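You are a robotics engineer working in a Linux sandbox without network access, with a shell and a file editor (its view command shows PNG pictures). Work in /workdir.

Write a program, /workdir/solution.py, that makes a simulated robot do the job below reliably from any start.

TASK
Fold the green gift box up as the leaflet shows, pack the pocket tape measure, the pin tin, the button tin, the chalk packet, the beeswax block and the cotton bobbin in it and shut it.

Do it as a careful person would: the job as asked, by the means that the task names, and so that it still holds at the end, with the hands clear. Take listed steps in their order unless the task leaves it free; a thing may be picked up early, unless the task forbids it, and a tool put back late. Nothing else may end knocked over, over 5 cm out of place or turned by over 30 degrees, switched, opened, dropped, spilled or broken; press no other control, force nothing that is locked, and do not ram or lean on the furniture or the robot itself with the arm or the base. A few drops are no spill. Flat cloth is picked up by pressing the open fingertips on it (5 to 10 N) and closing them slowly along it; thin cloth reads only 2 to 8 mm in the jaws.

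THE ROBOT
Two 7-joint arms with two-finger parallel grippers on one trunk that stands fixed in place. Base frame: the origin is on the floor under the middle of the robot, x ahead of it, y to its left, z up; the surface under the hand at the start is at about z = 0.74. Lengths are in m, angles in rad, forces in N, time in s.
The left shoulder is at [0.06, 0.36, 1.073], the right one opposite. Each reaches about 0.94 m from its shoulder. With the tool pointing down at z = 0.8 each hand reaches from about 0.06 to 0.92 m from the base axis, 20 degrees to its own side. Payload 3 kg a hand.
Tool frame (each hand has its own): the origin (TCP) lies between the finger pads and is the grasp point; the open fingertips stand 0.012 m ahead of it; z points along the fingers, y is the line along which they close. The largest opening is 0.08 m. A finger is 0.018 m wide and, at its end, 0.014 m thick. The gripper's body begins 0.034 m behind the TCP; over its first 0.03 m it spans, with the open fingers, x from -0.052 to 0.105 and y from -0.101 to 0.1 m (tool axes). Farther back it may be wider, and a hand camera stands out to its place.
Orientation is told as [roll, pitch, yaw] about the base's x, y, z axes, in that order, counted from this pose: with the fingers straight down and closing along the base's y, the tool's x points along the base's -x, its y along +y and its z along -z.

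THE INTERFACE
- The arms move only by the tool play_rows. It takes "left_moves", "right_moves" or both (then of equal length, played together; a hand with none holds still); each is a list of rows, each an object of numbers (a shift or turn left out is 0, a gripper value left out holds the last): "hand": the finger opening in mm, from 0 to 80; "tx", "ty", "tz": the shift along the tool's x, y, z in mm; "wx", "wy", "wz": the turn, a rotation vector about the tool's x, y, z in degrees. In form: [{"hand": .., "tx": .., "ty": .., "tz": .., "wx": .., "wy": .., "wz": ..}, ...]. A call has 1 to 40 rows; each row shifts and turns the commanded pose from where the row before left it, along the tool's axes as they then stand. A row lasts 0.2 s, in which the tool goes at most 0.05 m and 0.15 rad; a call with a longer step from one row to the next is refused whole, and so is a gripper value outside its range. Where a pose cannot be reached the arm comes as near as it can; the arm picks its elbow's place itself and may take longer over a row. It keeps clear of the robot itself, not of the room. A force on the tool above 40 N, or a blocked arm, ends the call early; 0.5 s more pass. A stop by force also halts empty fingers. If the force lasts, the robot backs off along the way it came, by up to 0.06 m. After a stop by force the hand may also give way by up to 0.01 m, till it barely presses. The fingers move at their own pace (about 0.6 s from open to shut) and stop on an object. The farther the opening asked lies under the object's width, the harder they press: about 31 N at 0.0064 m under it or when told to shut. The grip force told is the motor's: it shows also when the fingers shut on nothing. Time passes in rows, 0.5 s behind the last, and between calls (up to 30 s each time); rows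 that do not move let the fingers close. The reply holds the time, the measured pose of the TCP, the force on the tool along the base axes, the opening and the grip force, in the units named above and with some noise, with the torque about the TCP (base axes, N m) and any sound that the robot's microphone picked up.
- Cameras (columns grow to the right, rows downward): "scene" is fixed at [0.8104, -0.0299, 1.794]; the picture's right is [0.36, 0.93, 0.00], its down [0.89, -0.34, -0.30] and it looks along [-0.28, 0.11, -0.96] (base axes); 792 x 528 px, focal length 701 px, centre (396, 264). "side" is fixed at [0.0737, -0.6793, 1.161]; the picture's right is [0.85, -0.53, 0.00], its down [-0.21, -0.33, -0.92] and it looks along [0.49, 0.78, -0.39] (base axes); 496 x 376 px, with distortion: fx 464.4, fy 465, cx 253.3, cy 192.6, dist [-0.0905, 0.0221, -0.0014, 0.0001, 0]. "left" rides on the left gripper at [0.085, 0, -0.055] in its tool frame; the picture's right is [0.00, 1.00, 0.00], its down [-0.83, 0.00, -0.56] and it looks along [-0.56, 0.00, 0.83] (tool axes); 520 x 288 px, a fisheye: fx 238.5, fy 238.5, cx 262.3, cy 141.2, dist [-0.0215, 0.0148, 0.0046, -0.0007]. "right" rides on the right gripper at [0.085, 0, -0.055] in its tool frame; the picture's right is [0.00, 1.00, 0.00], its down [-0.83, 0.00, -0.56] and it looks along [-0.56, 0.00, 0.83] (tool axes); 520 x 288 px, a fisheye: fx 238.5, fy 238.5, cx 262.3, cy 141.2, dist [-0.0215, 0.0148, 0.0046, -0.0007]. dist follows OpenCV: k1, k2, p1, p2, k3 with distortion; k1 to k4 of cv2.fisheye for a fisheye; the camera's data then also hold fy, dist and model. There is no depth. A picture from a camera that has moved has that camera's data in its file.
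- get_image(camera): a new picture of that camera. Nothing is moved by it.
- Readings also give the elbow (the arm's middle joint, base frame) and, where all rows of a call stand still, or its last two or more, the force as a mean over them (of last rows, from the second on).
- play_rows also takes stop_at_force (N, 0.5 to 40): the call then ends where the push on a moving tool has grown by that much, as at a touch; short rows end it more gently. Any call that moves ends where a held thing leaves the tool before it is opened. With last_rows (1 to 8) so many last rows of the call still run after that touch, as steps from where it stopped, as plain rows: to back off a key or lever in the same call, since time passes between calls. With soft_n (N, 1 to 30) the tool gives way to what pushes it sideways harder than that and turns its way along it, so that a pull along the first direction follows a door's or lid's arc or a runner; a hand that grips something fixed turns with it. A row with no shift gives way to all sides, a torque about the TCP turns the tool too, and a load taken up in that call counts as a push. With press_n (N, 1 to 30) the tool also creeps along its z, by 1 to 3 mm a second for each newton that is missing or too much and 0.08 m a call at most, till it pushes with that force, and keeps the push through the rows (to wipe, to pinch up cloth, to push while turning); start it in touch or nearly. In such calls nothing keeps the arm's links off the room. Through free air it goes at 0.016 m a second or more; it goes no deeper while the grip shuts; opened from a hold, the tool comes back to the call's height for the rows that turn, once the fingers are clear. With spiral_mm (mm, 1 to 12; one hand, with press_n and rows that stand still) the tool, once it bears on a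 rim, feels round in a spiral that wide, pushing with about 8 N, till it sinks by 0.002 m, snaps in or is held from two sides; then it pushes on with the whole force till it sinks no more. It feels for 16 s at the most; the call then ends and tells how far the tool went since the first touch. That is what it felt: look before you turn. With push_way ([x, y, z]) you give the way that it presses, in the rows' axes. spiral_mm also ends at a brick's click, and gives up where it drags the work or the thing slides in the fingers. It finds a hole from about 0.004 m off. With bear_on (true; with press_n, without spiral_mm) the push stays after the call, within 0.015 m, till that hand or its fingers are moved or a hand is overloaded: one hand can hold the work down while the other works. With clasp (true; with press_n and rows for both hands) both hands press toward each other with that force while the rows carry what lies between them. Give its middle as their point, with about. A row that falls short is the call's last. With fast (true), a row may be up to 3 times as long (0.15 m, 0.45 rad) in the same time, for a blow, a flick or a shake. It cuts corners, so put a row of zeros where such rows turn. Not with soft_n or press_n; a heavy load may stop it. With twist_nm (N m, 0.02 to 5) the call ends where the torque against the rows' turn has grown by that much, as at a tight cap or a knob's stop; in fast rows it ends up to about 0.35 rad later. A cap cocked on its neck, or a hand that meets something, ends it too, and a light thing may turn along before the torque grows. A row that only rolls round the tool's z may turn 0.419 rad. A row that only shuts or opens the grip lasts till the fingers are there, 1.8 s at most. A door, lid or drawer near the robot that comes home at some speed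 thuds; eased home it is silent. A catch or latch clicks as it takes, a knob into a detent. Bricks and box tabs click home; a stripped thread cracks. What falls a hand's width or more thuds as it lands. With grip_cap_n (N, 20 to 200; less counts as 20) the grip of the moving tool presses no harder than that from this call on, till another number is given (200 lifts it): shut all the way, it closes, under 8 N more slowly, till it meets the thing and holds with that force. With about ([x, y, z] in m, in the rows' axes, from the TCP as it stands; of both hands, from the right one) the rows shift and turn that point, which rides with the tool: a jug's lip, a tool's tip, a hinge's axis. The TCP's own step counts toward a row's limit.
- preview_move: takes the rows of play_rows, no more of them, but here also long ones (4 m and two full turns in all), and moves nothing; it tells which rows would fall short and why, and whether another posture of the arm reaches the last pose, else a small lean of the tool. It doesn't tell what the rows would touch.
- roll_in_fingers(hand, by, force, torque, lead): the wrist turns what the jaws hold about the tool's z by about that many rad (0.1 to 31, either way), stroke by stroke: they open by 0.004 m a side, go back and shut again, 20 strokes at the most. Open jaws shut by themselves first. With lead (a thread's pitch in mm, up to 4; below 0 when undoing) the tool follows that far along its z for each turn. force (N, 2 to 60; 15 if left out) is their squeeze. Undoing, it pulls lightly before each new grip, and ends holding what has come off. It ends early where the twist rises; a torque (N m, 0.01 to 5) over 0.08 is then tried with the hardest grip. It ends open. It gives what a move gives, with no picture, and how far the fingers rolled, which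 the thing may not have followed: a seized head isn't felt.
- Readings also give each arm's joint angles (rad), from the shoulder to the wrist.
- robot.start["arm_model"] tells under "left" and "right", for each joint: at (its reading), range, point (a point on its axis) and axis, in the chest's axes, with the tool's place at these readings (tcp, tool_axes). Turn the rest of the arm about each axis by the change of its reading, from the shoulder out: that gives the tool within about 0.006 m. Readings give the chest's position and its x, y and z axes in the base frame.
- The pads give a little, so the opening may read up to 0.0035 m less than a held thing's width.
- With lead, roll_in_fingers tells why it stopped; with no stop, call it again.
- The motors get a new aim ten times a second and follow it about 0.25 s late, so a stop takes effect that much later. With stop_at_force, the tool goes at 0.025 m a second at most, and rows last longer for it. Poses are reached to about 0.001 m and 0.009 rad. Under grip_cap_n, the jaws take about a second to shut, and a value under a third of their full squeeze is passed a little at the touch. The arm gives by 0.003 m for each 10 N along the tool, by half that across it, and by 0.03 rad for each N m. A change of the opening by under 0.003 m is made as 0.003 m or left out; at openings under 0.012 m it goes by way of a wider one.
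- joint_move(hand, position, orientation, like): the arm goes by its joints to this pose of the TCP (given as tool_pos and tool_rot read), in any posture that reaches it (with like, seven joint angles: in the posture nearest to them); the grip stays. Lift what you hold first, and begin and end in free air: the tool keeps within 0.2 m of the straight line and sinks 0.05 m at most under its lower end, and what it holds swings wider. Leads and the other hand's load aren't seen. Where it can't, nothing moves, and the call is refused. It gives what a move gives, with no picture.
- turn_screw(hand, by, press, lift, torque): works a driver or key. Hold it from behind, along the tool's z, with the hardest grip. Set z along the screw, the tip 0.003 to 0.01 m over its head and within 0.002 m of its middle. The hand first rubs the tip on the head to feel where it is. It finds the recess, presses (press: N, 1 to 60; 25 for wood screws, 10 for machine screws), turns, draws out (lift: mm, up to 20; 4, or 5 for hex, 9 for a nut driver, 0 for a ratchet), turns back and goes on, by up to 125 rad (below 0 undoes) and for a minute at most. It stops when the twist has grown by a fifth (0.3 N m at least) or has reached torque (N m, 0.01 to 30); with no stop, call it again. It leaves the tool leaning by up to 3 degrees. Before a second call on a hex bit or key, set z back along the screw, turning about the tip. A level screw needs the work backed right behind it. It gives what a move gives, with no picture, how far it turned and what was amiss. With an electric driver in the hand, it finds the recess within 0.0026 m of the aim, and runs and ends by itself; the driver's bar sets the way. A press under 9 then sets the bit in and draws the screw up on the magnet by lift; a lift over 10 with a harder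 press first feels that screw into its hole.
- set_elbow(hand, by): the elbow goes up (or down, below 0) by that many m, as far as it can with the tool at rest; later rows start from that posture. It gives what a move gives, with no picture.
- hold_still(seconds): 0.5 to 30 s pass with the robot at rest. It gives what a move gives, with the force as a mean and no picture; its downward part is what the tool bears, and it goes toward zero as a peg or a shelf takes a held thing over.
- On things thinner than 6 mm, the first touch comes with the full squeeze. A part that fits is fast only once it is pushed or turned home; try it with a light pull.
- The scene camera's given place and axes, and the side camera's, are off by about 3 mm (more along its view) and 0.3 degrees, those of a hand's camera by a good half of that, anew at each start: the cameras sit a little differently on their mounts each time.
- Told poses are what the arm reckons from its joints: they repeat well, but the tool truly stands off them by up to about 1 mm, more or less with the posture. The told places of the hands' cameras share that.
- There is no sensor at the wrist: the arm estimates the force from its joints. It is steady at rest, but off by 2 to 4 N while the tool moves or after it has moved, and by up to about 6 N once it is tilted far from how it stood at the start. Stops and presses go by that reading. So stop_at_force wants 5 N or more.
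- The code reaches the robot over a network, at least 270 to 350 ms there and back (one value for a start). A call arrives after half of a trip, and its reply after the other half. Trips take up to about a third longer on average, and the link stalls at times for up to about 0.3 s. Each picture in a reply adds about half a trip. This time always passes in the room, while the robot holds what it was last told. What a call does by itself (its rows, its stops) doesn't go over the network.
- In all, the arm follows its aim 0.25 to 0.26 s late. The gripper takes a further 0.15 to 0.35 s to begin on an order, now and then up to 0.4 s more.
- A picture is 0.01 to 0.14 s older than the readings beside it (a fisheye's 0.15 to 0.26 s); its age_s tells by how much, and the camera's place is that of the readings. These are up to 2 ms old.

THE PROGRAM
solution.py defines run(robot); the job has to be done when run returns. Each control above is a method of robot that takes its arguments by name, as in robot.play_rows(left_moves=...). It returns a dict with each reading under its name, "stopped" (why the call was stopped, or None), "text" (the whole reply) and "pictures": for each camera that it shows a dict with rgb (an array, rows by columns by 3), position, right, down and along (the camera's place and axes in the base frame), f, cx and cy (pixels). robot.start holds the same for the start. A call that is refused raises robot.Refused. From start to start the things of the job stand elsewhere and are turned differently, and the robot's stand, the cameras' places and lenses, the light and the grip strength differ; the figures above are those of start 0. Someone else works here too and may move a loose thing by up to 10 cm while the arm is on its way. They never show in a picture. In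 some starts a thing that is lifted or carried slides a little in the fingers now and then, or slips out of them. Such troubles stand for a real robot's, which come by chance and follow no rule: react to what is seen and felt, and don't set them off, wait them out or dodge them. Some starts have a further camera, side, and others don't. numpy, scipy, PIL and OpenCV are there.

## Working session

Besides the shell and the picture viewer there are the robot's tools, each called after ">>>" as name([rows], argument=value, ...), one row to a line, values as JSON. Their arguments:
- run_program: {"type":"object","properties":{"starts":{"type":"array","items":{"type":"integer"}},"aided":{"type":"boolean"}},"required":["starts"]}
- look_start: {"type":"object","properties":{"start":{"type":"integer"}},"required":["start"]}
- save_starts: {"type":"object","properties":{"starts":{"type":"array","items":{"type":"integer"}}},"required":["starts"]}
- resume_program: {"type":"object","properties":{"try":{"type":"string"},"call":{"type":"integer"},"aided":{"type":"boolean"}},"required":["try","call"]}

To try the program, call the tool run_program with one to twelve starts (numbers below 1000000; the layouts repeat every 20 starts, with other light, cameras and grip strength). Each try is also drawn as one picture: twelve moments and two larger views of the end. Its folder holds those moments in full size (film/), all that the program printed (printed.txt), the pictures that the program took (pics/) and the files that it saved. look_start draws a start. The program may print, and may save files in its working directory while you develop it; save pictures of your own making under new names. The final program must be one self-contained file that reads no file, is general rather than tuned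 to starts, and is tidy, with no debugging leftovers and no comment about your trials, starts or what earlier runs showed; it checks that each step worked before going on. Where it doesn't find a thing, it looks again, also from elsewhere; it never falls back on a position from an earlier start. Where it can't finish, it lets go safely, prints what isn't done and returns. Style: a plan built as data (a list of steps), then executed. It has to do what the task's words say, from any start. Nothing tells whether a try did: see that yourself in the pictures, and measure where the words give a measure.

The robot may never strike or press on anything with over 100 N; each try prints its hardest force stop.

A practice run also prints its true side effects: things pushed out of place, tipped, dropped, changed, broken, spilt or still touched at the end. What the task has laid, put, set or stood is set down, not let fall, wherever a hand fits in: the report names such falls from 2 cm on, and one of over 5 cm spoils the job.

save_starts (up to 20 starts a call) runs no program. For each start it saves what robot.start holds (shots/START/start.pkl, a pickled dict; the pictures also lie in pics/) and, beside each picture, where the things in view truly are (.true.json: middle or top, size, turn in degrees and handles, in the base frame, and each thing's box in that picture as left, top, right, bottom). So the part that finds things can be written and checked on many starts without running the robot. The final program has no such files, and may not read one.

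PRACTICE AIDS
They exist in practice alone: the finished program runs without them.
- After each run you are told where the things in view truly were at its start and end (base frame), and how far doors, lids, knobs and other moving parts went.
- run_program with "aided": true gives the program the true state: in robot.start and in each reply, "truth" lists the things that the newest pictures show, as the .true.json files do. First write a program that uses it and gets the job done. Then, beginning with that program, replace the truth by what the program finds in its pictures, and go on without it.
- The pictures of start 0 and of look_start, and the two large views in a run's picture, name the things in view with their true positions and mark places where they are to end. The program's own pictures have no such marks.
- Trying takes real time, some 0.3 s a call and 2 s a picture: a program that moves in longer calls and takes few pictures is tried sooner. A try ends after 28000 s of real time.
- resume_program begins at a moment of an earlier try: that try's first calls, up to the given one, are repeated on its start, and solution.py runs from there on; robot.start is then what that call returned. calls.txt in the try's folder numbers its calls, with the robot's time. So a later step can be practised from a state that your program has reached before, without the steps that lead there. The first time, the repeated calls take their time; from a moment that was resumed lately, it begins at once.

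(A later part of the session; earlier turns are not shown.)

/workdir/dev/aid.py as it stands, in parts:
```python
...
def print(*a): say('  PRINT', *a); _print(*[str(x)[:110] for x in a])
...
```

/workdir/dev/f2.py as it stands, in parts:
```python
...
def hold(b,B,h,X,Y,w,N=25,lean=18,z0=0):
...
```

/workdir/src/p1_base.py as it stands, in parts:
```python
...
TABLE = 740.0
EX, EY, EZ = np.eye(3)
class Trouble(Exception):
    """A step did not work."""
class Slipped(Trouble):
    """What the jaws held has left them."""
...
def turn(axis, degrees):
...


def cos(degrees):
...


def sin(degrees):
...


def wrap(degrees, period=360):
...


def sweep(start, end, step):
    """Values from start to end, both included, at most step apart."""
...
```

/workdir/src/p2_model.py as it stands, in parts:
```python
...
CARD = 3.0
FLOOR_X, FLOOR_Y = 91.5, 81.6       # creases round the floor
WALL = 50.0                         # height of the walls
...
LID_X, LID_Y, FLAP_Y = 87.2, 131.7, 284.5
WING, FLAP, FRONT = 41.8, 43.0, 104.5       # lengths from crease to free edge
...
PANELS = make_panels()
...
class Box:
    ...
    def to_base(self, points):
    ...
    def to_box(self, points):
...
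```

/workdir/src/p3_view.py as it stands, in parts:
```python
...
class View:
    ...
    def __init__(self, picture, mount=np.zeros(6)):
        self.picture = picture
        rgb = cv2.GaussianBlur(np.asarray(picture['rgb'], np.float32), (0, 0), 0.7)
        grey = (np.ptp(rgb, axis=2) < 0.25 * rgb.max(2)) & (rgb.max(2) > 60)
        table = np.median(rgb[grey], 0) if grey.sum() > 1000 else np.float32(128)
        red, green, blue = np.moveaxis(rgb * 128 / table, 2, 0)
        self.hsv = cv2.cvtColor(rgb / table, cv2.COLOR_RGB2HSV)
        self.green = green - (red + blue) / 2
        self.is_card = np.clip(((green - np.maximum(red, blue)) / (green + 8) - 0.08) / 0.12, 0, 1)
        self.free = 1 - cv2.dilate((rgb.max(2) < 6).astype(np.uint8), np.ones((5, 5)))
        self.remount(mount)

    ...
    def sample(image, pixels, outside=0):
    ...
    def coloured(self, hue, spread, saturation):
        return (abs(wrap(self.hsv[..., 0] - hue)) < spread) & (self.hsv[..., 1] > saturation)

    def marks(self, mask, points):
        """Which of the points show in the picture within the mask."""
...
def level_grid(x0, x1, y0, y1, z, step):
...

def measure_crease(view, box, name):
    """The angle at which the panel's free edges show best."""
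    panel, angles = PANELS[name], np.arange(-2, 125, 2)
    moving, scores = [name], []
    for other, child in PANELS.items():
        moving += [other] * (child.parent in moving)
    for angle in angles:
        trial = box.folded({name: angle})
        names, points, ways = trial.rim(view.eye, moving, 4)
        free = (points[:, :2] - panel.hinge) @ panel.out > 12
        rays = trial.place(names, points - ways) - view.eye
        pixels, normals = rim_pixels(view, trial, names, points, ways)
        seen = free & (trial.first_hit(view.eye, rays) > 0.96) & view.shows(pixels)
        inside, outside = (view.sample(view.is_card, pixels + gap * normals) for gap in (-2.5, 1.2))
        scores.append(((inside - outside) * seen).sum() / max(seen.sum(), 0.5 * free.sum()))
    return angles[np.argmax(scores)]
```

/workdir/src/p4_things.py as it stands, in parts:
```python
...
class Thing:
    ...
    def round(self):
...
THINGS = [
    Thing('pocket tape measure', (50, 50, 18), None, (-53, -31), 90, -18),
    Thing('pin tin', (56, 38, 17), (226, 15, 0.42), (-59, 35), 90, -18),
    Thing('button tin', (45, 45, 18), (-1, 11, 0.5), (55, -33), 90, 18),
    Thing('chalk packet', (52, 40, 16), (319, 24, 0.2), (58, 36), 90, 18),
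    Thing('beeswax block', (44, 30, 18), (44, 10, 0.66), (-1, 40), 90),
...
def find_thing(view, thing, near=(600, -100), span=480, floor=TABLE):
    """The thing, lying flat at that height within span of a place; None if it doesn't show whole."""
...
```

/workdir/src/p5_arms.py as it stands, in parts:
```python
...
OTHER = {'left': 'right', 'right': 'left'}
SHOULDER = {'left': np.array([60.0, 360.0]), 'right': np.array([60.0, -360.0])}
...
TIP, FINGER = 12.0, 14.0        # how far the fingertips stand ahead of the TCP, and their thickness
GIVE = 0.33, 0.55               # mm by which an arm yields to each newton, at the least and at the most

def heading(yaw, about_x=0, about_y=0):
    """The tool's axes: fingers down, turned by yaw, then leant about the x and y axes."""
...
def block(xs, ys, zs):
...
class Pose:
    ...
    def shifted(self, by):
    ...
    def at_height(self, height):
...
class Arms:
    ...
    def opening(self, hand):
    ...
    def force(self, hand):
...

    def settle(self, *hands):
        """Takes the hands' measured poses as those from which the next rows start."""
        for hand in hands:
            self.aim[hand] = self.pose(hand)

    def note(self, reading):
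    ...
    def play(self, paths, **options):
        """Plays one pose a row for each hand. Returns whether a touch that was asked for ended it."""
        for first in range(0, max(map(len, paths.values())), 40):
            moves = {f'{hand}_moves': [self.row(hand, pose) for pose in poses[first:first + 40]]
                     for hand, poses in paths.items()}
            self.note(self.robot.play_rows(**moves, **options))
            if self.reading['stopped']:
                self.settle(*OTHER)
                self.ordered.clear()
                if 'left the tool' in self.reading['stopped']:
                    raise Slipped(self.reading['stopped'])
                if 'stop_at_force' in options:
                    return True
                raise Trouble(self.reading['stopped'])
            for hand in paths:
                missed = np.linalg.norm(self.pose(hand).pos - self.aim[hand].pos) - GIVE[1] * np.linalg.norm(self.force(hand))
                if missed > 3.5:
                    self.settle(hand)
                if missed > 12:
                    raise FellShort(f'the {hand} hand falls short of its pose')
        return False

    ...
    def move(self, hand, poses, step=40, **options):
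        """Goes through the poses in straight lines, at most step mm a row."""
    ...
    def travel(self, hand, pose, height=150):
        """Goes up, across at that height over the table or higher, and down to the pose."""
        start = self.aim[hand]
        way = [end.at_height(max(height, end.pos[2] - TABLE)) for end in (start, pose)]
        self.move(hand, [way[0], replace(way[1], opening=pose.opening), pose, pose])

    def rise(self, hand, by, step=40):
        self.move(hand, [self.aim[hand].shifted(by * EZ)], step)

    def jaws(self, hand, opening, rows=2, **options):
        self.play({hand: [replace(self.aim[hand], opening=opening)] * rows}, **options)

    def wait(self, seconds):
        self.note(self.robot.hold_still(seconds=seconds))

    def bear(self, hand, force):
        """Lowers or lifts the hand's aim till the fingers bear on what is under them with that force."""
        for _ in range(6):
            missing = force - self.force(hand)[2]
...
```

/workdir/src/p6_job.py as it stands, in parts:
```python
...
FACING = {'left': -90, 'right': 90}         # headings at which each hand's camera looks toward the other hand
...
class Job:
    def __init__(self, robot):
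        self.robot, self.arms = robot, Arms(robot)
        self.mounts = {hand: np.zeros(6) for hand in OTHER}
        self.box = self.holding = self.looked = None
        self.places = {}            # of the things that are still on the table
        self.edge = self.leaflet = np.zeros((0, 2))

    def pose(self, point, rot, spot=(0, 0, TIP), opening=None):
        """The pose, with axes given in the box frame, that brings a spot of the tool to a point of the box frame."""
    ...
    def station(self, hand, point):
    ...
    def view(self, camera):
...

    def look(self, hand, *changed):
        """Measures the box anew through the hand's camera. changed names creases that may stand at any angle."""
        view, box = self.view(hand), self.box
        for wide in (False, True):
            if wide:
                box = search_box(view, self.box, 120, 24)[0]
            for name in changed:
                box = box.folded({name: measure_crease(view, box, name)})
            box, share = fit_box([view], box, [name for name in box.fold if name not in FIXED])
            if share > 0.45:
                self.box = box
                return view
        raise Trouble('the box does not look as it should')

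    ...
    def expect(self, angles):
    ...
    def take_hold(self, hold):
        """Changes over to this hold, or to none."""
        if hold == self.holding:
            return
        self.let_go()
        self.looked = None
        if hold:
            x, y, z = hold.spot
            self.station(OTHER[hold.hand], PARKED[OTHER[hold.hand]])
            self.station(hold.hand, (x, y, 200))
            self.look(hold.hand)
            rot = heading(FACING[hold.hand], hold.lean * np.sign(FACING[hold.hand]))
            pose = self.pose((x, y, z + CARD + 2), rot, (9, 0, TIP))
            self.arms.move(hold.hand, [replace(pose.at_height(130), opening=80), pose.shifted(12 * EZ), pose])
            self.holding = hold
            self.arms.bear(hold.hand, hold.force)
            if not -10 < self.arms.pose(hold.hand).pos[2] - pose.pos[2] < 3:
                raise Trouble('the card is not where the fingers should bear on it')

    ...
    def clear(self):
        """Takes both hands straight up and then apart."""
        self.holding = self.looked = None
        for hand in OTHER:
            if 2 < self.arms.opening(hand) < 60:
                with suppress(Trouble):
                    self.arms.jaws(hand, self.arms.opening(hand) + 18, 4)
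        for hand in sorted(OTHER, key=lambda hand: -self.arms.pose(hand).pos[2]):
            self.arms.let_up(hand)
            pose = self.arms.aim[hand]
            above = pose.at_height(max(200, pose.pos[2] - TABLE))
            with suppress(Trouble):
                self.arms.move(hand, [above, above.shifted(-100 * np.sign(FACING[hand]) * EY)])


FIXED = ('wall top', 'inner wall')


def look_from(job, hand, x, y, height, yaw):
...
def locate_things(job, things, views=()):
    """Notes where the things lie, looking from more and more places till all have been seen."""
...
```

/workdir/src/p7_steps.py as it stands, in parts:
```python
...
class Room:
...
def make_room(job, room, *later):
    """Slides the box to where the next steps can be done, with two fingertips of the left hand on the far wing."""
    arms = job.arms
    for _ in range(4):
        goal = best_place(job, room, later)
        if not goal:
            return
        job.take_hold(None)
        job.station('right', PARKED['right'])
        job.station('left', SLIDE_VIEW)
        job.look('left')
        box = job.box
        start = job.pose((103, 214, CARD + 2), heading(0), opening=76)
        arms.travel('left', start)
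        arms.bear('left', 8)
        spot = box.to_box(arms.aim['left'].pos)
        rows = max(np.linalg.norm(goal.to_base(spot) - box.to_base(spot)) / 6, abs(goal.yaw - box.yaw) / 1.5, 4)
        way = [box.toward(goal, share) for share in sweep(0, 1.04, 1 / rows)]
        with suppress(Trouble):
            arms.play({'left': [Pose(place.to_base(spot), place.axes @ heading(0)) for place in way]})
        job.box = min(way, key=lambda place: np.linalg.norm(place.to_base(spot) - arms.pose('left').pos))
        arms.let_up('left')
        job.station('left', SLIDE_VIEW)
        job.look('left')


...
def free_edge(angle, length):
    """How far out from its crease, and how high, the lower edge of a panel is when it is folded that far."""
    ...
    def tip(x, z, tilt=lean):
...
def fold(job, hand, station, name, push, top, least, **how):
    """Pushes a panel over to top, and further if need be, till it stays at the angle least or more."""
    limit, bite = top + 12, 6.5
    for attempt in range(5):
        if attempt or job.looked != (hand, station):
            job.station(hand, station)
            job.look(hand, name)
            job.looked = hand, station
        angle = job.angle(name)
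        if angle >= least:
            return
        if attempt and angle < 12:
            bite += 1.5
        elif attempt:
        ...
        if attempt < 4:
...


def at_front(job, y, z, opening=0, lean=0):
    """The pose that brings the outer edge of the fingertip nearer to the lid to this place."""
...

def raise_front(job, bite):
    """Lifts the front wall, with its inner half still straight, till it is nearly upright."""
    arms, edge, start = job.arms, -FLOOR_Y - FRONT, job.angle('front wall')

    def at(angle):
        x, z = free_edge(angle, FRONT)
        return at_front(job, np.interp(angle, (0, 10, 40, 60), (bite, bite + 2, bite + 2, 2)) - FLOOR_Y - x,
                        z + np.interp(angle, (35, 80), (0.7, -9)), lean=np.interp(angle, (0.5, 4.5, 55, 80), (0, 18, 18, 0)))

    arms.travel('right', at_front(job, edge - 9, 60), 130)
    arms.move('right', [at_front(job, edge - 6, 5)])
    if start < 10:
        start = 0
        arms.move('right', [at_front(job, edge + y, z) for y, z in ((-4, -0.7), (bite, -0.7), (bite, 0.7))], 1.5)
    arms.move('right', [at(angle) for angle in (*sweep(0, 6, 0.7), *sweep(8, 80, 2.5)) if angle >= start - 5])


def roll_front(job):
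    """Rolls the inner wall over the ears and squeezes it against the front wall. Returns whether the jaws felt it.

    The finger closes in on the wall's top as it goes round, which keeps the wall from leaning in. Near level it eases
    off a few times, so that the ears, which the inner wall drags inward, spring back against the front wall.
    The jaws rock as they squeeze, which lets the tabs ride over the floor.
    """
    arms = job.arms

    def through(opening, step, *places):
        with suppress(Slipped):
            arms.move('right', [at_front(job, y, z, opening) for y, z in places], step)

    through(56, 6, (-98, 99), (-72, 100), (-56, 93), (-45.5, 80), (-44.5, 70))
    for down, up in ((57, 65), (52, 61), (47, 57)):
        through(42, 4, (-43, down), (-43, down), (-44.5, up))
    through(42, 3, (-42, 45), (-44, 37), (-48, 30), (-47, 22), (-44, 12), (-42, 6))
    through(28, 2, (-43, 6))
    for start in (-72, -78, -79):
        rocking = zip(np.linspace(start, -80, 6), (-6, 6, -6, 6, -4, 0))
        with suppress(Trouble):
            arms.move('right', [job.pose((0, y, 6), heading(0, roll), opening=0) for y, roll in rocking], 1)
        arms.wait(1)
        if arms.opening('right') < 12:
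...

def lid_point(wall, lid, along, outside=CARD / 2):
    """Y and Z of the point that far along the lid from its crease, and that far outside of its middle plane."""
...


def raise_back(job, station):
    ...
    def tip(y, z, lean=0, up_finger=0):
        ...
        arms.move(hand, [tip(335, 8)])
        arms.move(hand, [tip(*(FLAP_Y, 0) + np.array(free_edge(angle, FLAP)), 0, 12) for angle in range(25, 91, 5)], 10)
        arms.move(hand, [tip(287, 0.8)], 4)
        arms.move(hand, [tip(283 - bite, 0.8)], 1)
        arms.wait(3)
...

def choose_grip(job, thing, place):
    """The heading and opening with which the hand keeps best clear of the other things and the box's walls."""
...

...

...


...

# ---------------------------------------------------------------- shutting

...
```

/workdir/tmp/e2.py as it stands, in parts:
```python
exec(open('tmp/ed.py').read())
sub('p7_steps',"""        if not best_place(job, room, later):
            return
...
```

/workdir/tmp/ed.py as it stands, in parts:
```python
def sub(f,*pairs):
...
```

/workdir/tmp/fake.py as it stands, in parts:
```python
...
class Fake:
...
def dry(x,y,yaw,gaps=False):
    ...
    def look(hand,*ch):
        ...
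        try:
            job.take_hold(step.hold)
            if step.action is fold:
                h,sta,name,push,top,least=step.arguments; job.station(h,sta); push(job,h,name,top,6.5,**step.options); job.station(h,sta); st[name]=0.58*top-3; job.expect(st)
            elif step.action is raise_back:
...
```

```bash
cd /workdir; cat tmp/ed.py; cp -r src tmp/src_084; cat > tmp/e.py <<'E'
exec(open('tmp/ed.py').read())
sub('p3_view',"""        self.is_card = np.clip(((green - np.maximum(red, blue)) / (green + 8) - 0.08) / 0.12, 0, 1)
""","""        self.greenness = (green - np.maximum(red, blue)) / (green + 8)
        self.is_card = np.clip((self.greenness - 0.08) / 0.12, 0, 1)
""","""        return (abs(wrap(self.hsv[..., 0] - hue)) < spread) & (self.hsv[..., 1] > saturation)
""","""        return (abs(wrap(self.hsv[..., 0] - hue)) < spread) & (self.hsv[..., 1] > saturation) & (self.hsv[..., 2] > 0.12)
""",'''def measure_crease(view, box, name):
    """The angle at which the panel's free edges show best."""
    panel, angles = PANELS[name], np.arange(-2, 125, 2)
''','''def measure_crease(view, box, name, most):
    """The angle up to most at which the panel's free edges show best: as the end of the green, or as brown cut edges."""
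    panel, angles = PANELS[name], np.arange(-2, most, 2)
''',"""        inside, outside = (view.sample(view.is_card, pixels + gap * normals) for gap in (-2.5, 1.2))
        scores.append(((inside - outside) * seen).sum() / max(seen.sum(), 0.5 * free.sum()))
""","""        inside, *edge = (view.sample(view.greenness, pixels + gap * normals) for gap in (-3, 0, 0.5, 1, 1.5, 2))
        match = np.clip((inside - np.min(edge, 0)) / 0.2, -1, 1) * view.sample(view.is_card, pixels - 3 * normals)
        scores.append((match * seen).sum() / max(seen.sum(), 0.5 * free.sum()))
""")
sub('p5_arms',"""GIVE = 0.33, 0.55 ""","""REST = {'left': ((450, 520, 1020), -90, (0.89, -0.87, -1.17, 2.49, -0.84, 1.24, -1.31)),      # place, heading and
        'right': ((450, -250, 1020), 90, (1.01, -0.48, -0.72, 2.59, -0.38, 0.97, -1.0))}      # joint angles, elbow out
GIVE = 0.33, 0.55 ""","""                if missed > 3.5:
                    self.settle(hand)
""","""                if missed > 5 or f'{hand} hand out of reach' in self.reading['text']:
                    self.settle(hand)
""","""        self.move(hand, [way[0], replace(way[1], opening=pose.opening), pose, pose])
""","""        self.move(hand, [way[0], replace(way[1], opening=pose.opening), pose, pose])
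        self.aim[hand] = Pose(self.pose(hand).pos, self.aim[hand].rot)

    def rest(self, hand):
        \"\"\"Draws the arm back, and swings its elbow out so that the forearm keeps off the other arm.\"\"\"
        place, yaw, joints = REST[hand]
        with suppress(FellShort):
            self.travel(hand, Pose(np.array(place), heading(yaw)))
        if abs(np.subtract(self.reading[f'{hand}_joint angles'], joints)).max() > 0.25:
            with suppress(self.robot.Refused):
                self.note(self.robot.joint_move(hand=hand, position=[length / 1000 for length in place],
                                                orientation=[0, 0, float(np.radians(yaw))], like=list(joints)))
                self.settle(hand)
""")
E
python tmp/e.py; grep -h "out of reach" runs/084_start216/log.txt | head -2 | cut -c1-200
```

```text
def sub(f,*pairs):
    f='/workdir/src/'+f+'.py' if '/' not in f else f
    s=open(f).read()
    for a,b in zip(pairs[::2],pairs[1::2]):
        assert a in s,a
        s=s.replace(a,b)
    open(f,'w').write(s)
  ! 178  left hand out of reach, approached as far as the arm can: row 3 (row 3: joint 5, 6 at its end (1 is at the shoulder); short by 0.021 m and 0.0 rad)
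  ! 180  left hand out of reach, approached as far as the arm can: row 2 (row 2: joint 5, 6 at its end (1 is at the shoulder); short by 0.023 m and 0.052 rad)
```

```bash
cd /workdir; cat > tmp/e.py <<'E'
exec(open('tmp/ed.py').read())
sub('p5_arms',"""                missed = np.linalg.norm(self.pose(hand).pos - self.aim[hand].pos) - GIVE[1] * np.linalg.norm(self.force(hand))
                if missed > 5 or f'{hand} hand out of reach' in self.reading['text']:
""","""                pose, aim, load = self.pose(hand), self.aim[hand], np.linalg.norm(self.force(hand))
                missed = np.linalg.norm(pose.pos - aim.pos) - GIVE[1] * load
                if missed > 5 or np.degrees(Rotation.from_matrix(aim.rot.T @ pose.rot).magnitude()) > 1.5 + 0.2 * load:
""","""            self.travel(hand, Pose(np.array(place), heading(yaw)))
""","""            self.travel(hand, Pose(np.array(place), heading(yaw)), 250)
""","""    def settle(self, *hands):
""","""    def left_elbow_out(self):
        \"\"\"How far the left elbow stands out to the left of the line from its shoulder to its hand.\"\"\"
        ahead, elbow = self.pose('left').pos[:2] - SHOULDER['left'], 1000 * np.array(self.reading['left_elbow'][:2])
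        return np.linalg.det([ahead, elbow - SHOULDER['left']]) / np.linalg.norm(ahead)

    def settle(self, *hands):
""")
sub('p6_job','''    def look(self, hand, *changed):
        """Measures the box anew through the hand's camera. changed names creases that may stand at any angle."""
''','''    def look(self, hand, *changed, most=110):
        """Measures the box anew through the hand's camera. changed names creases that may stand at any angle up to most."""
''',"measure_crease(view, box, name)","measure_crease(view, box, name, most)",
"""            self.station(hold.hand, (x, y, 200))
""","""            self.station(hold.hand, (x, min(y, 90) if hold.hand == 'right' else y, 200))
""","""                self.arms.move(hand, [above, above.shifted(-100 * np.sign(FACING[hand]) * EY)])
""","""                self.arms.move(hand, [above, above.shifted(-100 * np.sign(FACING[hand]) * EY)])
        for hand in OTHER:
            with suppress(Trouble):
                self.arms.rest(hand)
""",'"""Takes both hands straight up and then apart."""','"""Takes both hands straight up, apart and to rest."""',
"""        self.box = self.holding = self.looked = None
""","""        self.box = self.holding = self.looked = None
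        self.curled = False         # whether the inner wall has been bent over before
""")
sub('p8_plan',"""        try:
            job.take_hold(step.hold)
""","""        try:
            if job.box and job.arms.left_elbow_out() < 110:
                job.take_hold(None)
                job.arms.rest('left')
            job.take_hold(step.hold)
""","tries=3","tries=4")
sub('p7_steps',"""    for _ in range(4):
        goal =""","""    for _ in range(8):
        goal =""","arms.bear('left', 8)","arms.bear('left', 14)",
"""            job.look(hand, name)
            job.looked = hand, station
        angle = job.angle(name)
        if angle >= least:
            return
""","""            job.look(hand, name, most=0.6 * top + 10)
            job.looked = hand, station
        before, angle = angle, job.angle(name)
        if angle >= least:
            return
        if attempt and angle < min(60, before + 6):
            angle = 0
            job.expect({name: angle})
""","limit, bite = top + 12, 6.5","limit, bite, angle = top + 12, 6.5, 0",
"""        arms.move(hand, [tip(*(FLAP_Y, 0) + np.array(free_edge(angle, FLAP)), 0, 12) for angle in range(25, 91, 5)], 10)
        arms.move(hand, [tip(287, 0.8)], 4)
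""","""        arms.move(hand, [tip(*(FLAP_Y, 0) + np.array(free_edge(angle, FLAP)), 11, 12) for angle in range(25, 81, 5)], 10)
        arms.move(hand, [tip(286, 30, 11), tip(286, 14, 11), tip(287, 5, 11), tip(287, 0.8)], 3)
""")
E
python tmp/e.py; grep -n "def roll_front" -A 55 src/p7_steps.py | head -5
```

```text
200:def roll_front(job):
201-    """Rolls the inner wall over the ears and squeezes it against the front wall. Returns whether the jaws felt it.
202-
203-    The finger closes in on the wall's top as it goes round, which keeps the wall from leaning in. Near level it eases
204-    off a few times, so that the ears, which the inner wall drags inward, spring back against the front wall.
```

```bash
cd /workdir; cat > tmp/e.py <<'E'
exec(open('tmp/ed.py').read())
s=open('src/p7_steps.py').read()
a=s.index('def raise_front'); b=s.index('def lid_point')
s=s[:a]+'''def raise_front(job, bite):
    """Lifts the front wall, with its inner half still straight, till it is nearly upright. Returns whether it came."""
    arms, edge, start = job.arms, -FLOOR_Y - FRONT, job.angle('front wall')

    def at(angle):
        x, z = free_edge(angle, FRONT)
        return at_front(job, np.interp(angle, (0, 10, 40, 60), (bite, bite + 2, bite + 2, 2)) - FLOOR_Y - x,
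                        z + np.interp(angle, (35, 80), (0.7, -9)), lean=np.interp(angle, (0.5, 4.5, 55, 80), (0, 18, 18, 0)))

    arms.travel('right', at_front(job, edge - 9, 60), 130)
    arms.move('right', [at_front(job, edge - 6, 5)])
    if start < 15:
        start = 0
        arms.move('right', [at_front(job, edge + y, z) for y, z in ((-4, -0.7), (bite, -0.7), (bite, 0.7))], 1.5)
    arms.move('right', [at(angle) for angle in (*sweep(0, 6, 0.7), *sweep(8, 80, 2.5)) if angle >= start - 5])
    arms.wait(0.5)
    view = job.view('right')
    return view.marks(view.is_card, job.box.to_base(level_grid(-70, 0, -175, -145, CARD, 5))).mean() < 0.3


def roll_front(job):
    """Rolls the inner wall over the ears and squeezes it against the front wall. Returns whether the jaws felt it.

    The finger closes in on the wall's top as it goes round, which keeps the wall from leaning in. Near level it eases
    off a few times, so that the ears, which the inner wall drags inward, spring back against the front wall.
    A wall that has been rolled before and has sprung back stands curled, and is met lower down.
    The jaws rock as they squeeze, which lets the tabs ride over the floor.
    """
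    arms, curled = job.arms, job.angle('wall top') > 15

    def through(opening, step, *places):
        with suppress(Slipped):
            arms.move('right', [at_front(job, y, z, opening) for y, z in places], step)

    job.expect({'front wall': 51, 'wall top': 50, 'inner wall': 25})
    if curled:
        arms.travel('right', at_front(job, -135, 72, 56), 130)
        through(56, 6, (-85, 72), (-72, 62))
        for y, down, up in ((-64, 52, 58), (-60, 47, 54)):
            through(56, 4, (y, down), (y, down), (y, up))
        through(56, 3, (-54, 42))
    else:
        through(56, 6, (-98, 99), (-72, 100), (-56, 93), (-45.5, 80), (-44.5, 70))
        for down, up in ((57, 65), (52, 61), (47, 57)):
            through(42, 4, (-43, down), (-43, down), (-44.5, up))
    through(42, 3, *[(-42, 45), (-44, 37)] * (not curled), (-48, 30), (-47, 22), (-44, 12), (-42, 6))
    arms.bear('left', 8)
    with suppress(Trouble):
        through(28, 2, (-43, 6))
    for start in (-72, -78, -79):
        rocking = zip(np.linspace(start, -80, 6), (-6, 6, -6, 6, -4, 0))
        with suppress(Trouble):
            arms.move('right', [job.pose((0, y, 6), heading(0, roll), opening=0) for y, roll in rocking], 1)
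        arms.wait(1)
        if arms.opening('right') < 12:
            break
    squeezed = 4 < arms.opening('right') < 12
    arms.jaws('right', 40)
    arms.rise('right', 70, 20)
    return squeezed


def fold_front(job, station):
    """Folds the front wall over the ears and presses its two tabs into the floor's slots."""
    arms = job.arms
    for bite in (4.5, 6, 7.5, 7.5):
        if arms.clicks >= 2:
            break
        arms.bear('left', job.holding.force)
        job.station('right', station)
        if job.angle('wall top') > 15:
            job.look('right')
        else:
            job.look('right', 'front wall', most=56)
            if not raise_front(job, bite):
                continue
        if not roll_front(job):
            continue
        for x in (0, 50, -50):
            if arms.clicks < 2:
                arms.travel('right', job.pose((x, -77, 60), heading(0), opening=0), 80)
                arms.move('right', [job.pose((x, -77, 46), heading(0))], 2)
                arms.rise('right', 30)
    if arms.clicks < 2:
        raise Trouble('the tabs do not click into the floor')
    job.expect({name: 90 for name in ('far side', 'near side', 'far front ear', 'near front ear', 'front wall')})
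    job.expect({'wall top': 82, 'inner wall': 98})
    job.looked = None


'''+s[b:]
a=s.index('def choose_grip'); b=s.index('# ---------------------------------------------------------------- shutting')
s=s[:a]+'''TOP_VIEW = (0, -20, 170)
REACH = 790         # of the right wrist from its shoulder, seen from above


@dataclass
class Grip:
    yaw: float
    lean: float         # of the wrist toward the camera's side, which adds reach
    width: float        # of the thing between the fingers
    spare: float        # of the opening over that width

    def pose(self, middle, height):
        return Pose(np.array([*middle, TABLE + height]), heading(self.yaw) @ turn(EY, -self.lean), self.width + self.spare)


def room_at(job, points, without):
    """How far each point is from the box, the leaflet and the things on the table other than one."""
    heights, local = points[:, 2] - TABLE, job.box.to_box(points)
    gaps = [np.max([abs(local[:, 0]) - FLOOR_X - 2, abs(local[:, 1] - 110) - 194, heights - WALL - 2], 0)]
    if len(job.leaflet):
        gaps.append(cdist(points[:, :2], job.leaflet).min(1) + 0.5 * heights)
    for other in THINGS:
        if other is not without and other.name in job.places:
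            gaps.append(np.maximum(cdist(points[:, :2], [job.places[other.name].middle])[:, 0] - other.radius, heights - other.size[2]))
    return np.min(gaps, 0)


def choose_grip(job, thing, place):
    """The grip that is within reach and keeps best clear; if it can be, an upright one across the thing's width."""
    x, y = place.middle - SHOULDER['right']
    usual = np.degrees(np.arctan2(y, x)) + 10
    if thing.round:
        ways = [(usual + turned, thing.size[1]) for turned in range(-90, 91, 15)]
    else:
        ways = [(usual + wrap(place.yaw + turned - usual, 180), width) for turned, width in ((0, thing.size[1]), (90, thing.size[0]))]

    def merit(grip):
        pose, sides = grip.pose(place.middle, thing.size[2] + 1), np.array([1, -1])
        fingers = block((-9, 0, 9), np.outer(sides, (pose.opening / 2, pose.opening / 2 + FINGER)).ravel(), (TIP,))
        knuckles = block((-11, 11), sides * (pose.opening / 2 + 26), (-30,))
        body = np.vstack([block((-25, 25), range(-100, 101, 25), (-35,)), block((-52, 75, 105), (-20, 20), (-44,))])
        fingers, body = (room_at(job, part @ pose.rot.T + pose.pos, thing).min() for part in (np.vstack([fingers, knuckles]), body))
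        beyond = np.linalg.norm((pose.pos - 219 * pose.rot[:, 2])[:2] - SHOULDER['right']) - REACH
        return (min(fingers, 10) + min(body, 10) + 4 * min(fingers, body, 0) - 3 * max(beyond, 0) + 0.1 * grip.spare
                - 0.1 * grip.lean - 16 * (not packs(grip, thing)) - 0.01 * abs(grip.yaw - job.box.yaw - thing.grip))

    return max((Grip(yaw, lean, width, spare) for yaw, width in ways for lean in (0, 10, 18, 25) for spare in (10, 16, 24)), key=merit)


def packs(grip, thing):
    return grip.lean == 0 and grip.width == thing.size[1]


def set_down(job, pose, opening):
    """Lowers what the right hand holds to this pose or till it touches, and lets it go."""
    job.arms.move('right', [pose.shifted(24 * EZ)], 20)
    job.arms.move('right', [pose], 5, stop_at_force=8)
    job.arms.jaws('right', opening, 3)


def shift_aside(job, thing, place, grip):
    """Sets the held thing down on a free spot nearby, where a better grip can be had."""
    spots = level_grid(np.median(job.edge[:, 0]) + 70 if len(job.edge) else 500, 720, -380, 100, TABLE, 15).reshape(-1, 3)
    beyond = np.linalg.norm(spots[:, :2] - SHOULDER['right'], axis=1) - REACH + 60
    merits = np.minimum(room_at(job, spots, thing), 75) - np.maximum(beyond, 0) - 0.1 * np.linalg.norm(spots[:, :2] - place.middle, axis=1)
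    middle = spots[merits.argmax(), :2]
    down = replace(grip.pose(middle, thing.size[2] + 1), opening=None)
    job.arms.move('right', [job.arms.aim['right'].at_height(60), down.at_height(60)], 20)
    set_down(job, down, grip.width + 16)
    job.arms.rise('right', 80, 20)
    job.places[thing.name] = replace(place, middle=middle)


def pick(job, thing):
    """Takes the thing off the table with a grip that packs it. Returns the width of the grip."""
    arms, hand = job.arms, 'right'
    for _ in range(7):
        if thing.name not in job.places:
            locate_things(job, [thing])
        place = job.places.pop(thing.name)
        grip = choose_grip(job, thing, place)
        reach = place.middle + 45 * np.array([cos(grip.yaw), sin(grip.yaw)]) - SHOULDER[hand]
        view = look_from(job, hand, *SHOULDER[hand] + reach * min(1, REACH / np.linalg.norm(reach)), 125, grip.yaw)
        seen = find_thing(view, thing, place.middle, 160)
        if not seen:
            continue
        turned = 0 if thing.round else wrap(seen.yaw - place.yaw, 180)
        if np.linalg.norm(seen.middle - place.middle) > 12 or abs(turned) > 12:
            job.places[thing.name] = seen
            continue
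        grip.yaw += turned
        grasp = grip.pose(seen.middle, thing.size[2] + 1)
        arms.move(hand, [replace(grasp.at_height(85), opening=grasp.opening), grasp.shifted(42 * EZ), grasp.shifted(40 * EZ)], 25)
        if not arms.move(hand, [grasp], 5, stop_at_force=9):
            arms.jaws(hand, 0, 7, grip_cap_n=20)
            width = arms.opening(hand)
            if -5 < width - grip.width < 4:
                if packs(grip, thing):
                    return width
                shift_aside(job, thing, seen, grip)
                continue
            arms.jaws(hand, grasp.opening, 3)
        arms.rise(hand, 80, 20)
    raise Trouble(f'the {thing.name} cannot be picked up')


def put(job, thing, width):
    """Carries the held thing into the box, sets it down and pushes it the last stretch."""
    arms, hand = job.arms, 'right'
    rot, (x, y), height = heading(thing.grip), thing.goal, thing.size[2] + 1 + CARD

    def at(x, z, opening=None):
        return job.pose((x, y, z), rot, (0, 0, 0), opening)

    origin, above = arms.aim[hand], at(x - thing.nudge, 84)
    try:
        arms.move(hand, [origin.at_height(84)], 20)
        arms.move(hand, [above, above], 25)
        if arms.opening(hand) < width - 8:
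            raise Slipped(f'the {thing.name} slipped out of the fingers')
        set_down(job, at(x - thing.nudge, height), width + 8)
    except Trouble:
        if abs(arms.opening(hand) - width) < 4:
            arms.travel(hand, origin.at_height(84), 84)
            set_down(job, origin, width + 12)
        raise
    on_floor = arms.pose(hand).pos[2] < TABLE + height + 6
    arms.rise(hand, 20, 10)
    if thing.nudge and on_floor:
        way = np.sign(thing.nudge)
        end = x - way * (thing.size[1] / 2 + FINGER)
        start = end - thing.nudge - 5 * way
        arms.move(hand, [at(start, height + 19, 0)] + [at(start, height + 19)] * 2, 8)
        arms.move(hand, [at(start, 23), at(end, 23), at(end - 4 * way, 23)], 6)
    arms.rise(hand, 90)


def packed(job, thing):
    """Whether the thing shows inside the box."""
    job.station('right', TOP_VIEW)
    view = job.look('right')
    job.looked = 'right', TOP_VIEW
    mask = view.coloured(*thing.colour) if thing.colour else (view.hsv[..., 1] < 0.25) & (view.hsv[..., 2] > 0.45)
    mask = cv2.morphologyEx(np.uint8(mask), cv2.MORPH_OPEN, np.ones((5, 5)))
    inside = job.box.to_base(level_grid(-86, 86, -72, 76, CARD + thing.size[2], 2))
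    return 4 * view.marks(mask, inside).sum() > 0.35 * (thing.size[0] - 2 * thing.rim) * (thing.size[1] - 2 * thing.rim)


def pack(job, thing):
    if job.looked == ('right', TOP_VIEW) or not packed(job, thing):
        put(job, thing, pick(job, thing))
        if not packed(job, thing):
            raise Trouble(f'the {thing.name} does not show in the box')


'''+s[b:]
open('src/p7_steps.py','w').write(s)
sub('p6_job',"""        self.curled = False         # whether the inner wall has been bent over before
""","")
E
python tmp/e.py; python - <<'E'
exec(open('/workdir/tmp/lib.py').read())
g=Grip(0,20,30,10); p=g.pose((500,0),19); print(p.rot.round(2), p.pos-219*p.rot[:,2])
E
```

```text
[[-0.94  0.    0.34]
 [ 0.    1.    0.  ]
 [-0.34  0.   -0.94]] [425.09758861   0.         964.79268395]
```

```bash
cd /workdir && ls && wc -l src/*.py && cat mk.py && cat dev/aid.py
```

```text
__pycache__
dev
lg.py
mk.py
pics
runs
shots
solution.py
src
start0
tmp
   51 src/p1_base.py
  125 src/p2_model.py
  216 src/p3_view.py
  105 src/p4_things.py
  165 src/p5_arms.py
  163 src/p6_job.py
  521 src/p7_steps.py
   76 src/p8_plan.py
 1422 total
#!/usr/bin/env python
"""mk.py final | mk.py [T] [stop=N] [RUN STEP]"""
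import sys,glob,pickle,base64,py_compile
a=sys.argv[1:]; s=''.join(open(f).read() for f in sorted(glob.glob('/workdir/src/p*.py')))
if a!=['final']:
    stop=next((int(x[5:]) for x in a if x.startswith('stop=')),None); r=[x for x in a if x!='T' and not x.startswith('stop=')]; res=None
    if r:
        d=sorted(glob.glob(f'/workdir/runs/{r[0]}*'))[-1]; st=pickle.load(open(d+'/states.pkl','rb'))[int(r[1])]; res=base64.b64encode(pickle.dumps((int(r[1]),st))); print(d,'call',st['n'])
    s+=open('/workdir/dev/aid.py').read()+f"USE_TRUTH={'T' in a}\nSTOP={stop}\nRESUME={res!r}\n"
open('/workdir/solution.py','w').write(s); py_compile.compile('/workdir/solution.py',doraise=True)


# ---- development only
import pickle, re
SHORT = {'near side': 'left side', 'far side': 'right side', 'near front ear': 'left front ear', 'far front ear': 'right front ear',
         'near back ear': 'left back ear', 'far back ear': 'right back ear', 'front wall': 'front wall', 'wall top': 'wall top',
         'inner wall': 'inner wall', 'back wall': 'back wall', 'lid': 'lid', 'near wing': 'left lid wing', 'far wing': 'right lid wing', 'flap': 'lid flap'}
AB = {'near side': 'ns', 'far side': 'fs', 'near front ear': 'nfe', 'far front ear': 'ffe', 'near back ear': 'nbe', 'far back ear': 'fbe',
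      'front wall': 'F', 'wall top': 'T', 'inner wall': 'I', 'back wall': 'B', 'lid': 'L', 'near wing': 'nw', 'far wing': 'fw', 'flap': 'fl'}
LOG, LINES, TRACE, JOB = [], [], [], []
def say(*a):
    LINES.append(' '.join(map(str, a))); open('log.txt', 'w').write('\n'.join(LINES) + '\n')
def true_box(truth):
    t = {x['name']: x for x in truth or ()}; b = t.get('green gift box')
    if not b: return None
    box = Box(b['centre'][0] * 1000, b['centre'][1] * 1000, b['yaw'], {k: t['green gift box ' + v]['now'] for k, v in SHORT.items() if 'green gift box ' + v in t})
    if 'lid' in box.fold and 'back wall' not in box.fold:
        p = box.to_box(np.array(t['green gift box lid']['pivot']) * 1000); box.fold['back wall'] = float(np.degrees(np.arctan2(p[2] - 1.5, p[1] - 81.7)))
    return box
class Spy:
    def __init__(s, r): s.r = r; s.start = r.start; s.Refused = getattr(r, 'Refused', RuntimeError); s.truth = r.start.get('truth'); s.n = 0
    def __getattr__(s, k):
        def call(**kw):
            s.n += 1; o = getattr(s.r, k)(**kw); s.truth = o.get('truth')
            m = [l[:200] for l in o['text'].split('\n') if l and not re.match(r'(time|left_|right_|right joints|left joints|chest|stops so far|hardest press|stopped in)', l) and k != 'get_image']
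            if o.get('stopped') or m: say('  !', s.n, re.sub(r'\(the readings.*','',(o.get('stopped') or ''))[:150], *m)
            if k != 'get_image':
                t = true_box(s.truth) if s.truth else None
                TRACE.append(f"{s.n} t{o['time']:.0f} " + (f'{t.x:.0f},{t.y:.0f} ' + ' '.join(f'{AB[n]}{a:.0f}' for n, a in t.fold.items() if abs(a) > 3) if t else '') + ' ' + ' '.join(
                    f"{h[0].upper()}[{','.join(f'{v:.0f}' for v in JOB[0].box.to_box(np.array(o[h + '_tool_pos']) * 1000))}]F{','.join(f'{v:.0f}' for v in JOB[0].box.axes.T @ o[h + '_force'])}w{1000 * o[h + '_grip_width']:.0f}e{np.linalg.norm(np.array(o[h + '_tool_pos']) * 1000 - JOB[0].arms.aim[h].pos):.0f}" for h in OTHER if JOB[0].box) + ' J' + '/'.join(','.join(f'{v:.2f}' for v in o[h + '_joint angles']) for h in OTHER))
            return o
        return call
_view, _look = Job.view, Job.look
def view(job, cam):
    v = _view(job, cam)
    LOG.append(dict(n=job.robot.n, cam=cam, picture={**v.picture, 'rgb': cv2.imencode('.png', np.asarray(v.picture['rgb']))[1]}, free=np.packbits(v.free), mount=job.mounts.get(cam),
                    prior=job.box and (job.box.x, job.box.y, job.box.yaw, dict(job.box.fold)), truth=job.robot.truth, changed=None))
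    return v
def diff(box, t):
    d = t.to_box((box.x, box.y, TABLE))
    return f'd{d[0]:.1f},{d[1]:.1f},{box.yaw - t.yaw:.1f} ' + ' '.join(f"{AB[k]}{box.fold.get(k, 0):.0f}/{a:.0f}" for k, a in t.fold.items() if abs(a) > 3 or abs(box.fold.get(k, 0)) > 3)
def look(job, hand, *changed):
    ok = True
    try: v = _look(job, hand, *changed)
    except Trouble:
        ok = False; v = None
        if not USE_TRUTH: say('  look', job.robot.n, 'FAILED', changed); LOG[-1]['changed'] = changed; raise
    LOG[-1]['changed'] = changed; t = true_box(job.robot.truth)
    if t:
        say('  look', job.robot.n, hand[0], [AB[c] for c in changed], '' if ok else 'FAILED', diff(job.box, t))
        if USE_TRUTH:
            near = ok and np.hypot(t.x - job.box.x, t.y - job.box.y) < 3
            job.box = (job.box if near else replace(job.box, x=t.x, y=t.y, yaw=t.yaw)).folded({k: a for k, a in t.fold.items() if abs(a) > 3 or k in job.box.fold})
    else: say('  look', job.robot.n, hand[0], f'{job.box.x:.0f},{job.box.y:.0f},{job.box.yaw:.1f}', *[f'{AB[k]}{a:.0f}' for k, a in job.box.fold.items()])
    return v
Job.view, Job.look = view, look
def dump(): pickle.dump(LOG, open('views.pkl', 'wb')); open('trace.txt', 'w').write('\n'.join(TRACE) + '\n')
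STATES = {}
_carry = carry_out
def plain(job):
    P = lambda p: (p.pos, p.rot)
    return dict(n=job.robot.n, box=job.box and (job.box.x, job.box.y, job.box.yaw, dict(job.box.fold)), mounts=dict(job.mounts), edge=job.edge, leaflet=job.leaflet,
                places={k: (s.middle, s.yaw, s.misfit) for k, s in job.places.items() if s}, aim={h: P(p) for h, p in job.arms.aim.items()},
                holding=job.holding and tuple(job.holding.__dict__.values()))
def carry_out(job, step, tries=3):
    k = PLAN.index(step); STATES[k] = plain(job); pickle.dump(STATES, open('states.pkl', 'wb'))
    say(k, step.what, 'call', job.robot.n, f"t{job.arms.reading['time']:.0f}", job.box and f'{job.box.x:.0f},{job.box.y:.0f},{job.box.yaw:.0f}')
    return _carry(job, step, tries)
_print = print
def print(*a): say('  PRINT', *a); _print(*[str(x)[:110] for x in a])
_find = find_thing
def find_thing(view, thing, near=(600, -100), span=480, floor=TABLE):
    s = _find(view, thing, near, span, floor)
    if span < 200:
        t = next((x for x in LOG[-1]['truth'] or () if x['name'] == thing.name), None)
        say('  thing', thing.name, 'none' if not s else f"{s.middle.round()} m{s.misfit:.2f}", t and (np.round(np.array(t['centre']) * 1000), t['tilt'], s and round(wrap(s.yaw - t['yaw'], 180))))
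    return s
def run(robot):
    job = Job(Spy(robot)); first = 0; JOB.append(job)
    if RESUME:
        import base64
        first, st = pickle.loads(base64.b64decode(RESUME)); job.robot.n = st['n']; job.box = Box(*st['box']); job.mounts = st['mounts']; job.edge = st['edge']; job.leaflet = st['leaflet']
        job.places = {k: Sighting(*v) for k, v in st['places'].items()}; job.arms.aim = {h: Pose(*p) for h, p in st['aim'].items()}; job.holding = st['holding'] and Hold(*st['holding'])
    try:
        for k, step in list(enumerate(PLAN))[first:STOP]:
            try: carry_out(job, step)
            except (Trouble, job.robot.Refused): print('Not done from', k, step.what); break
        else: print('done')
    finally: dump()
```

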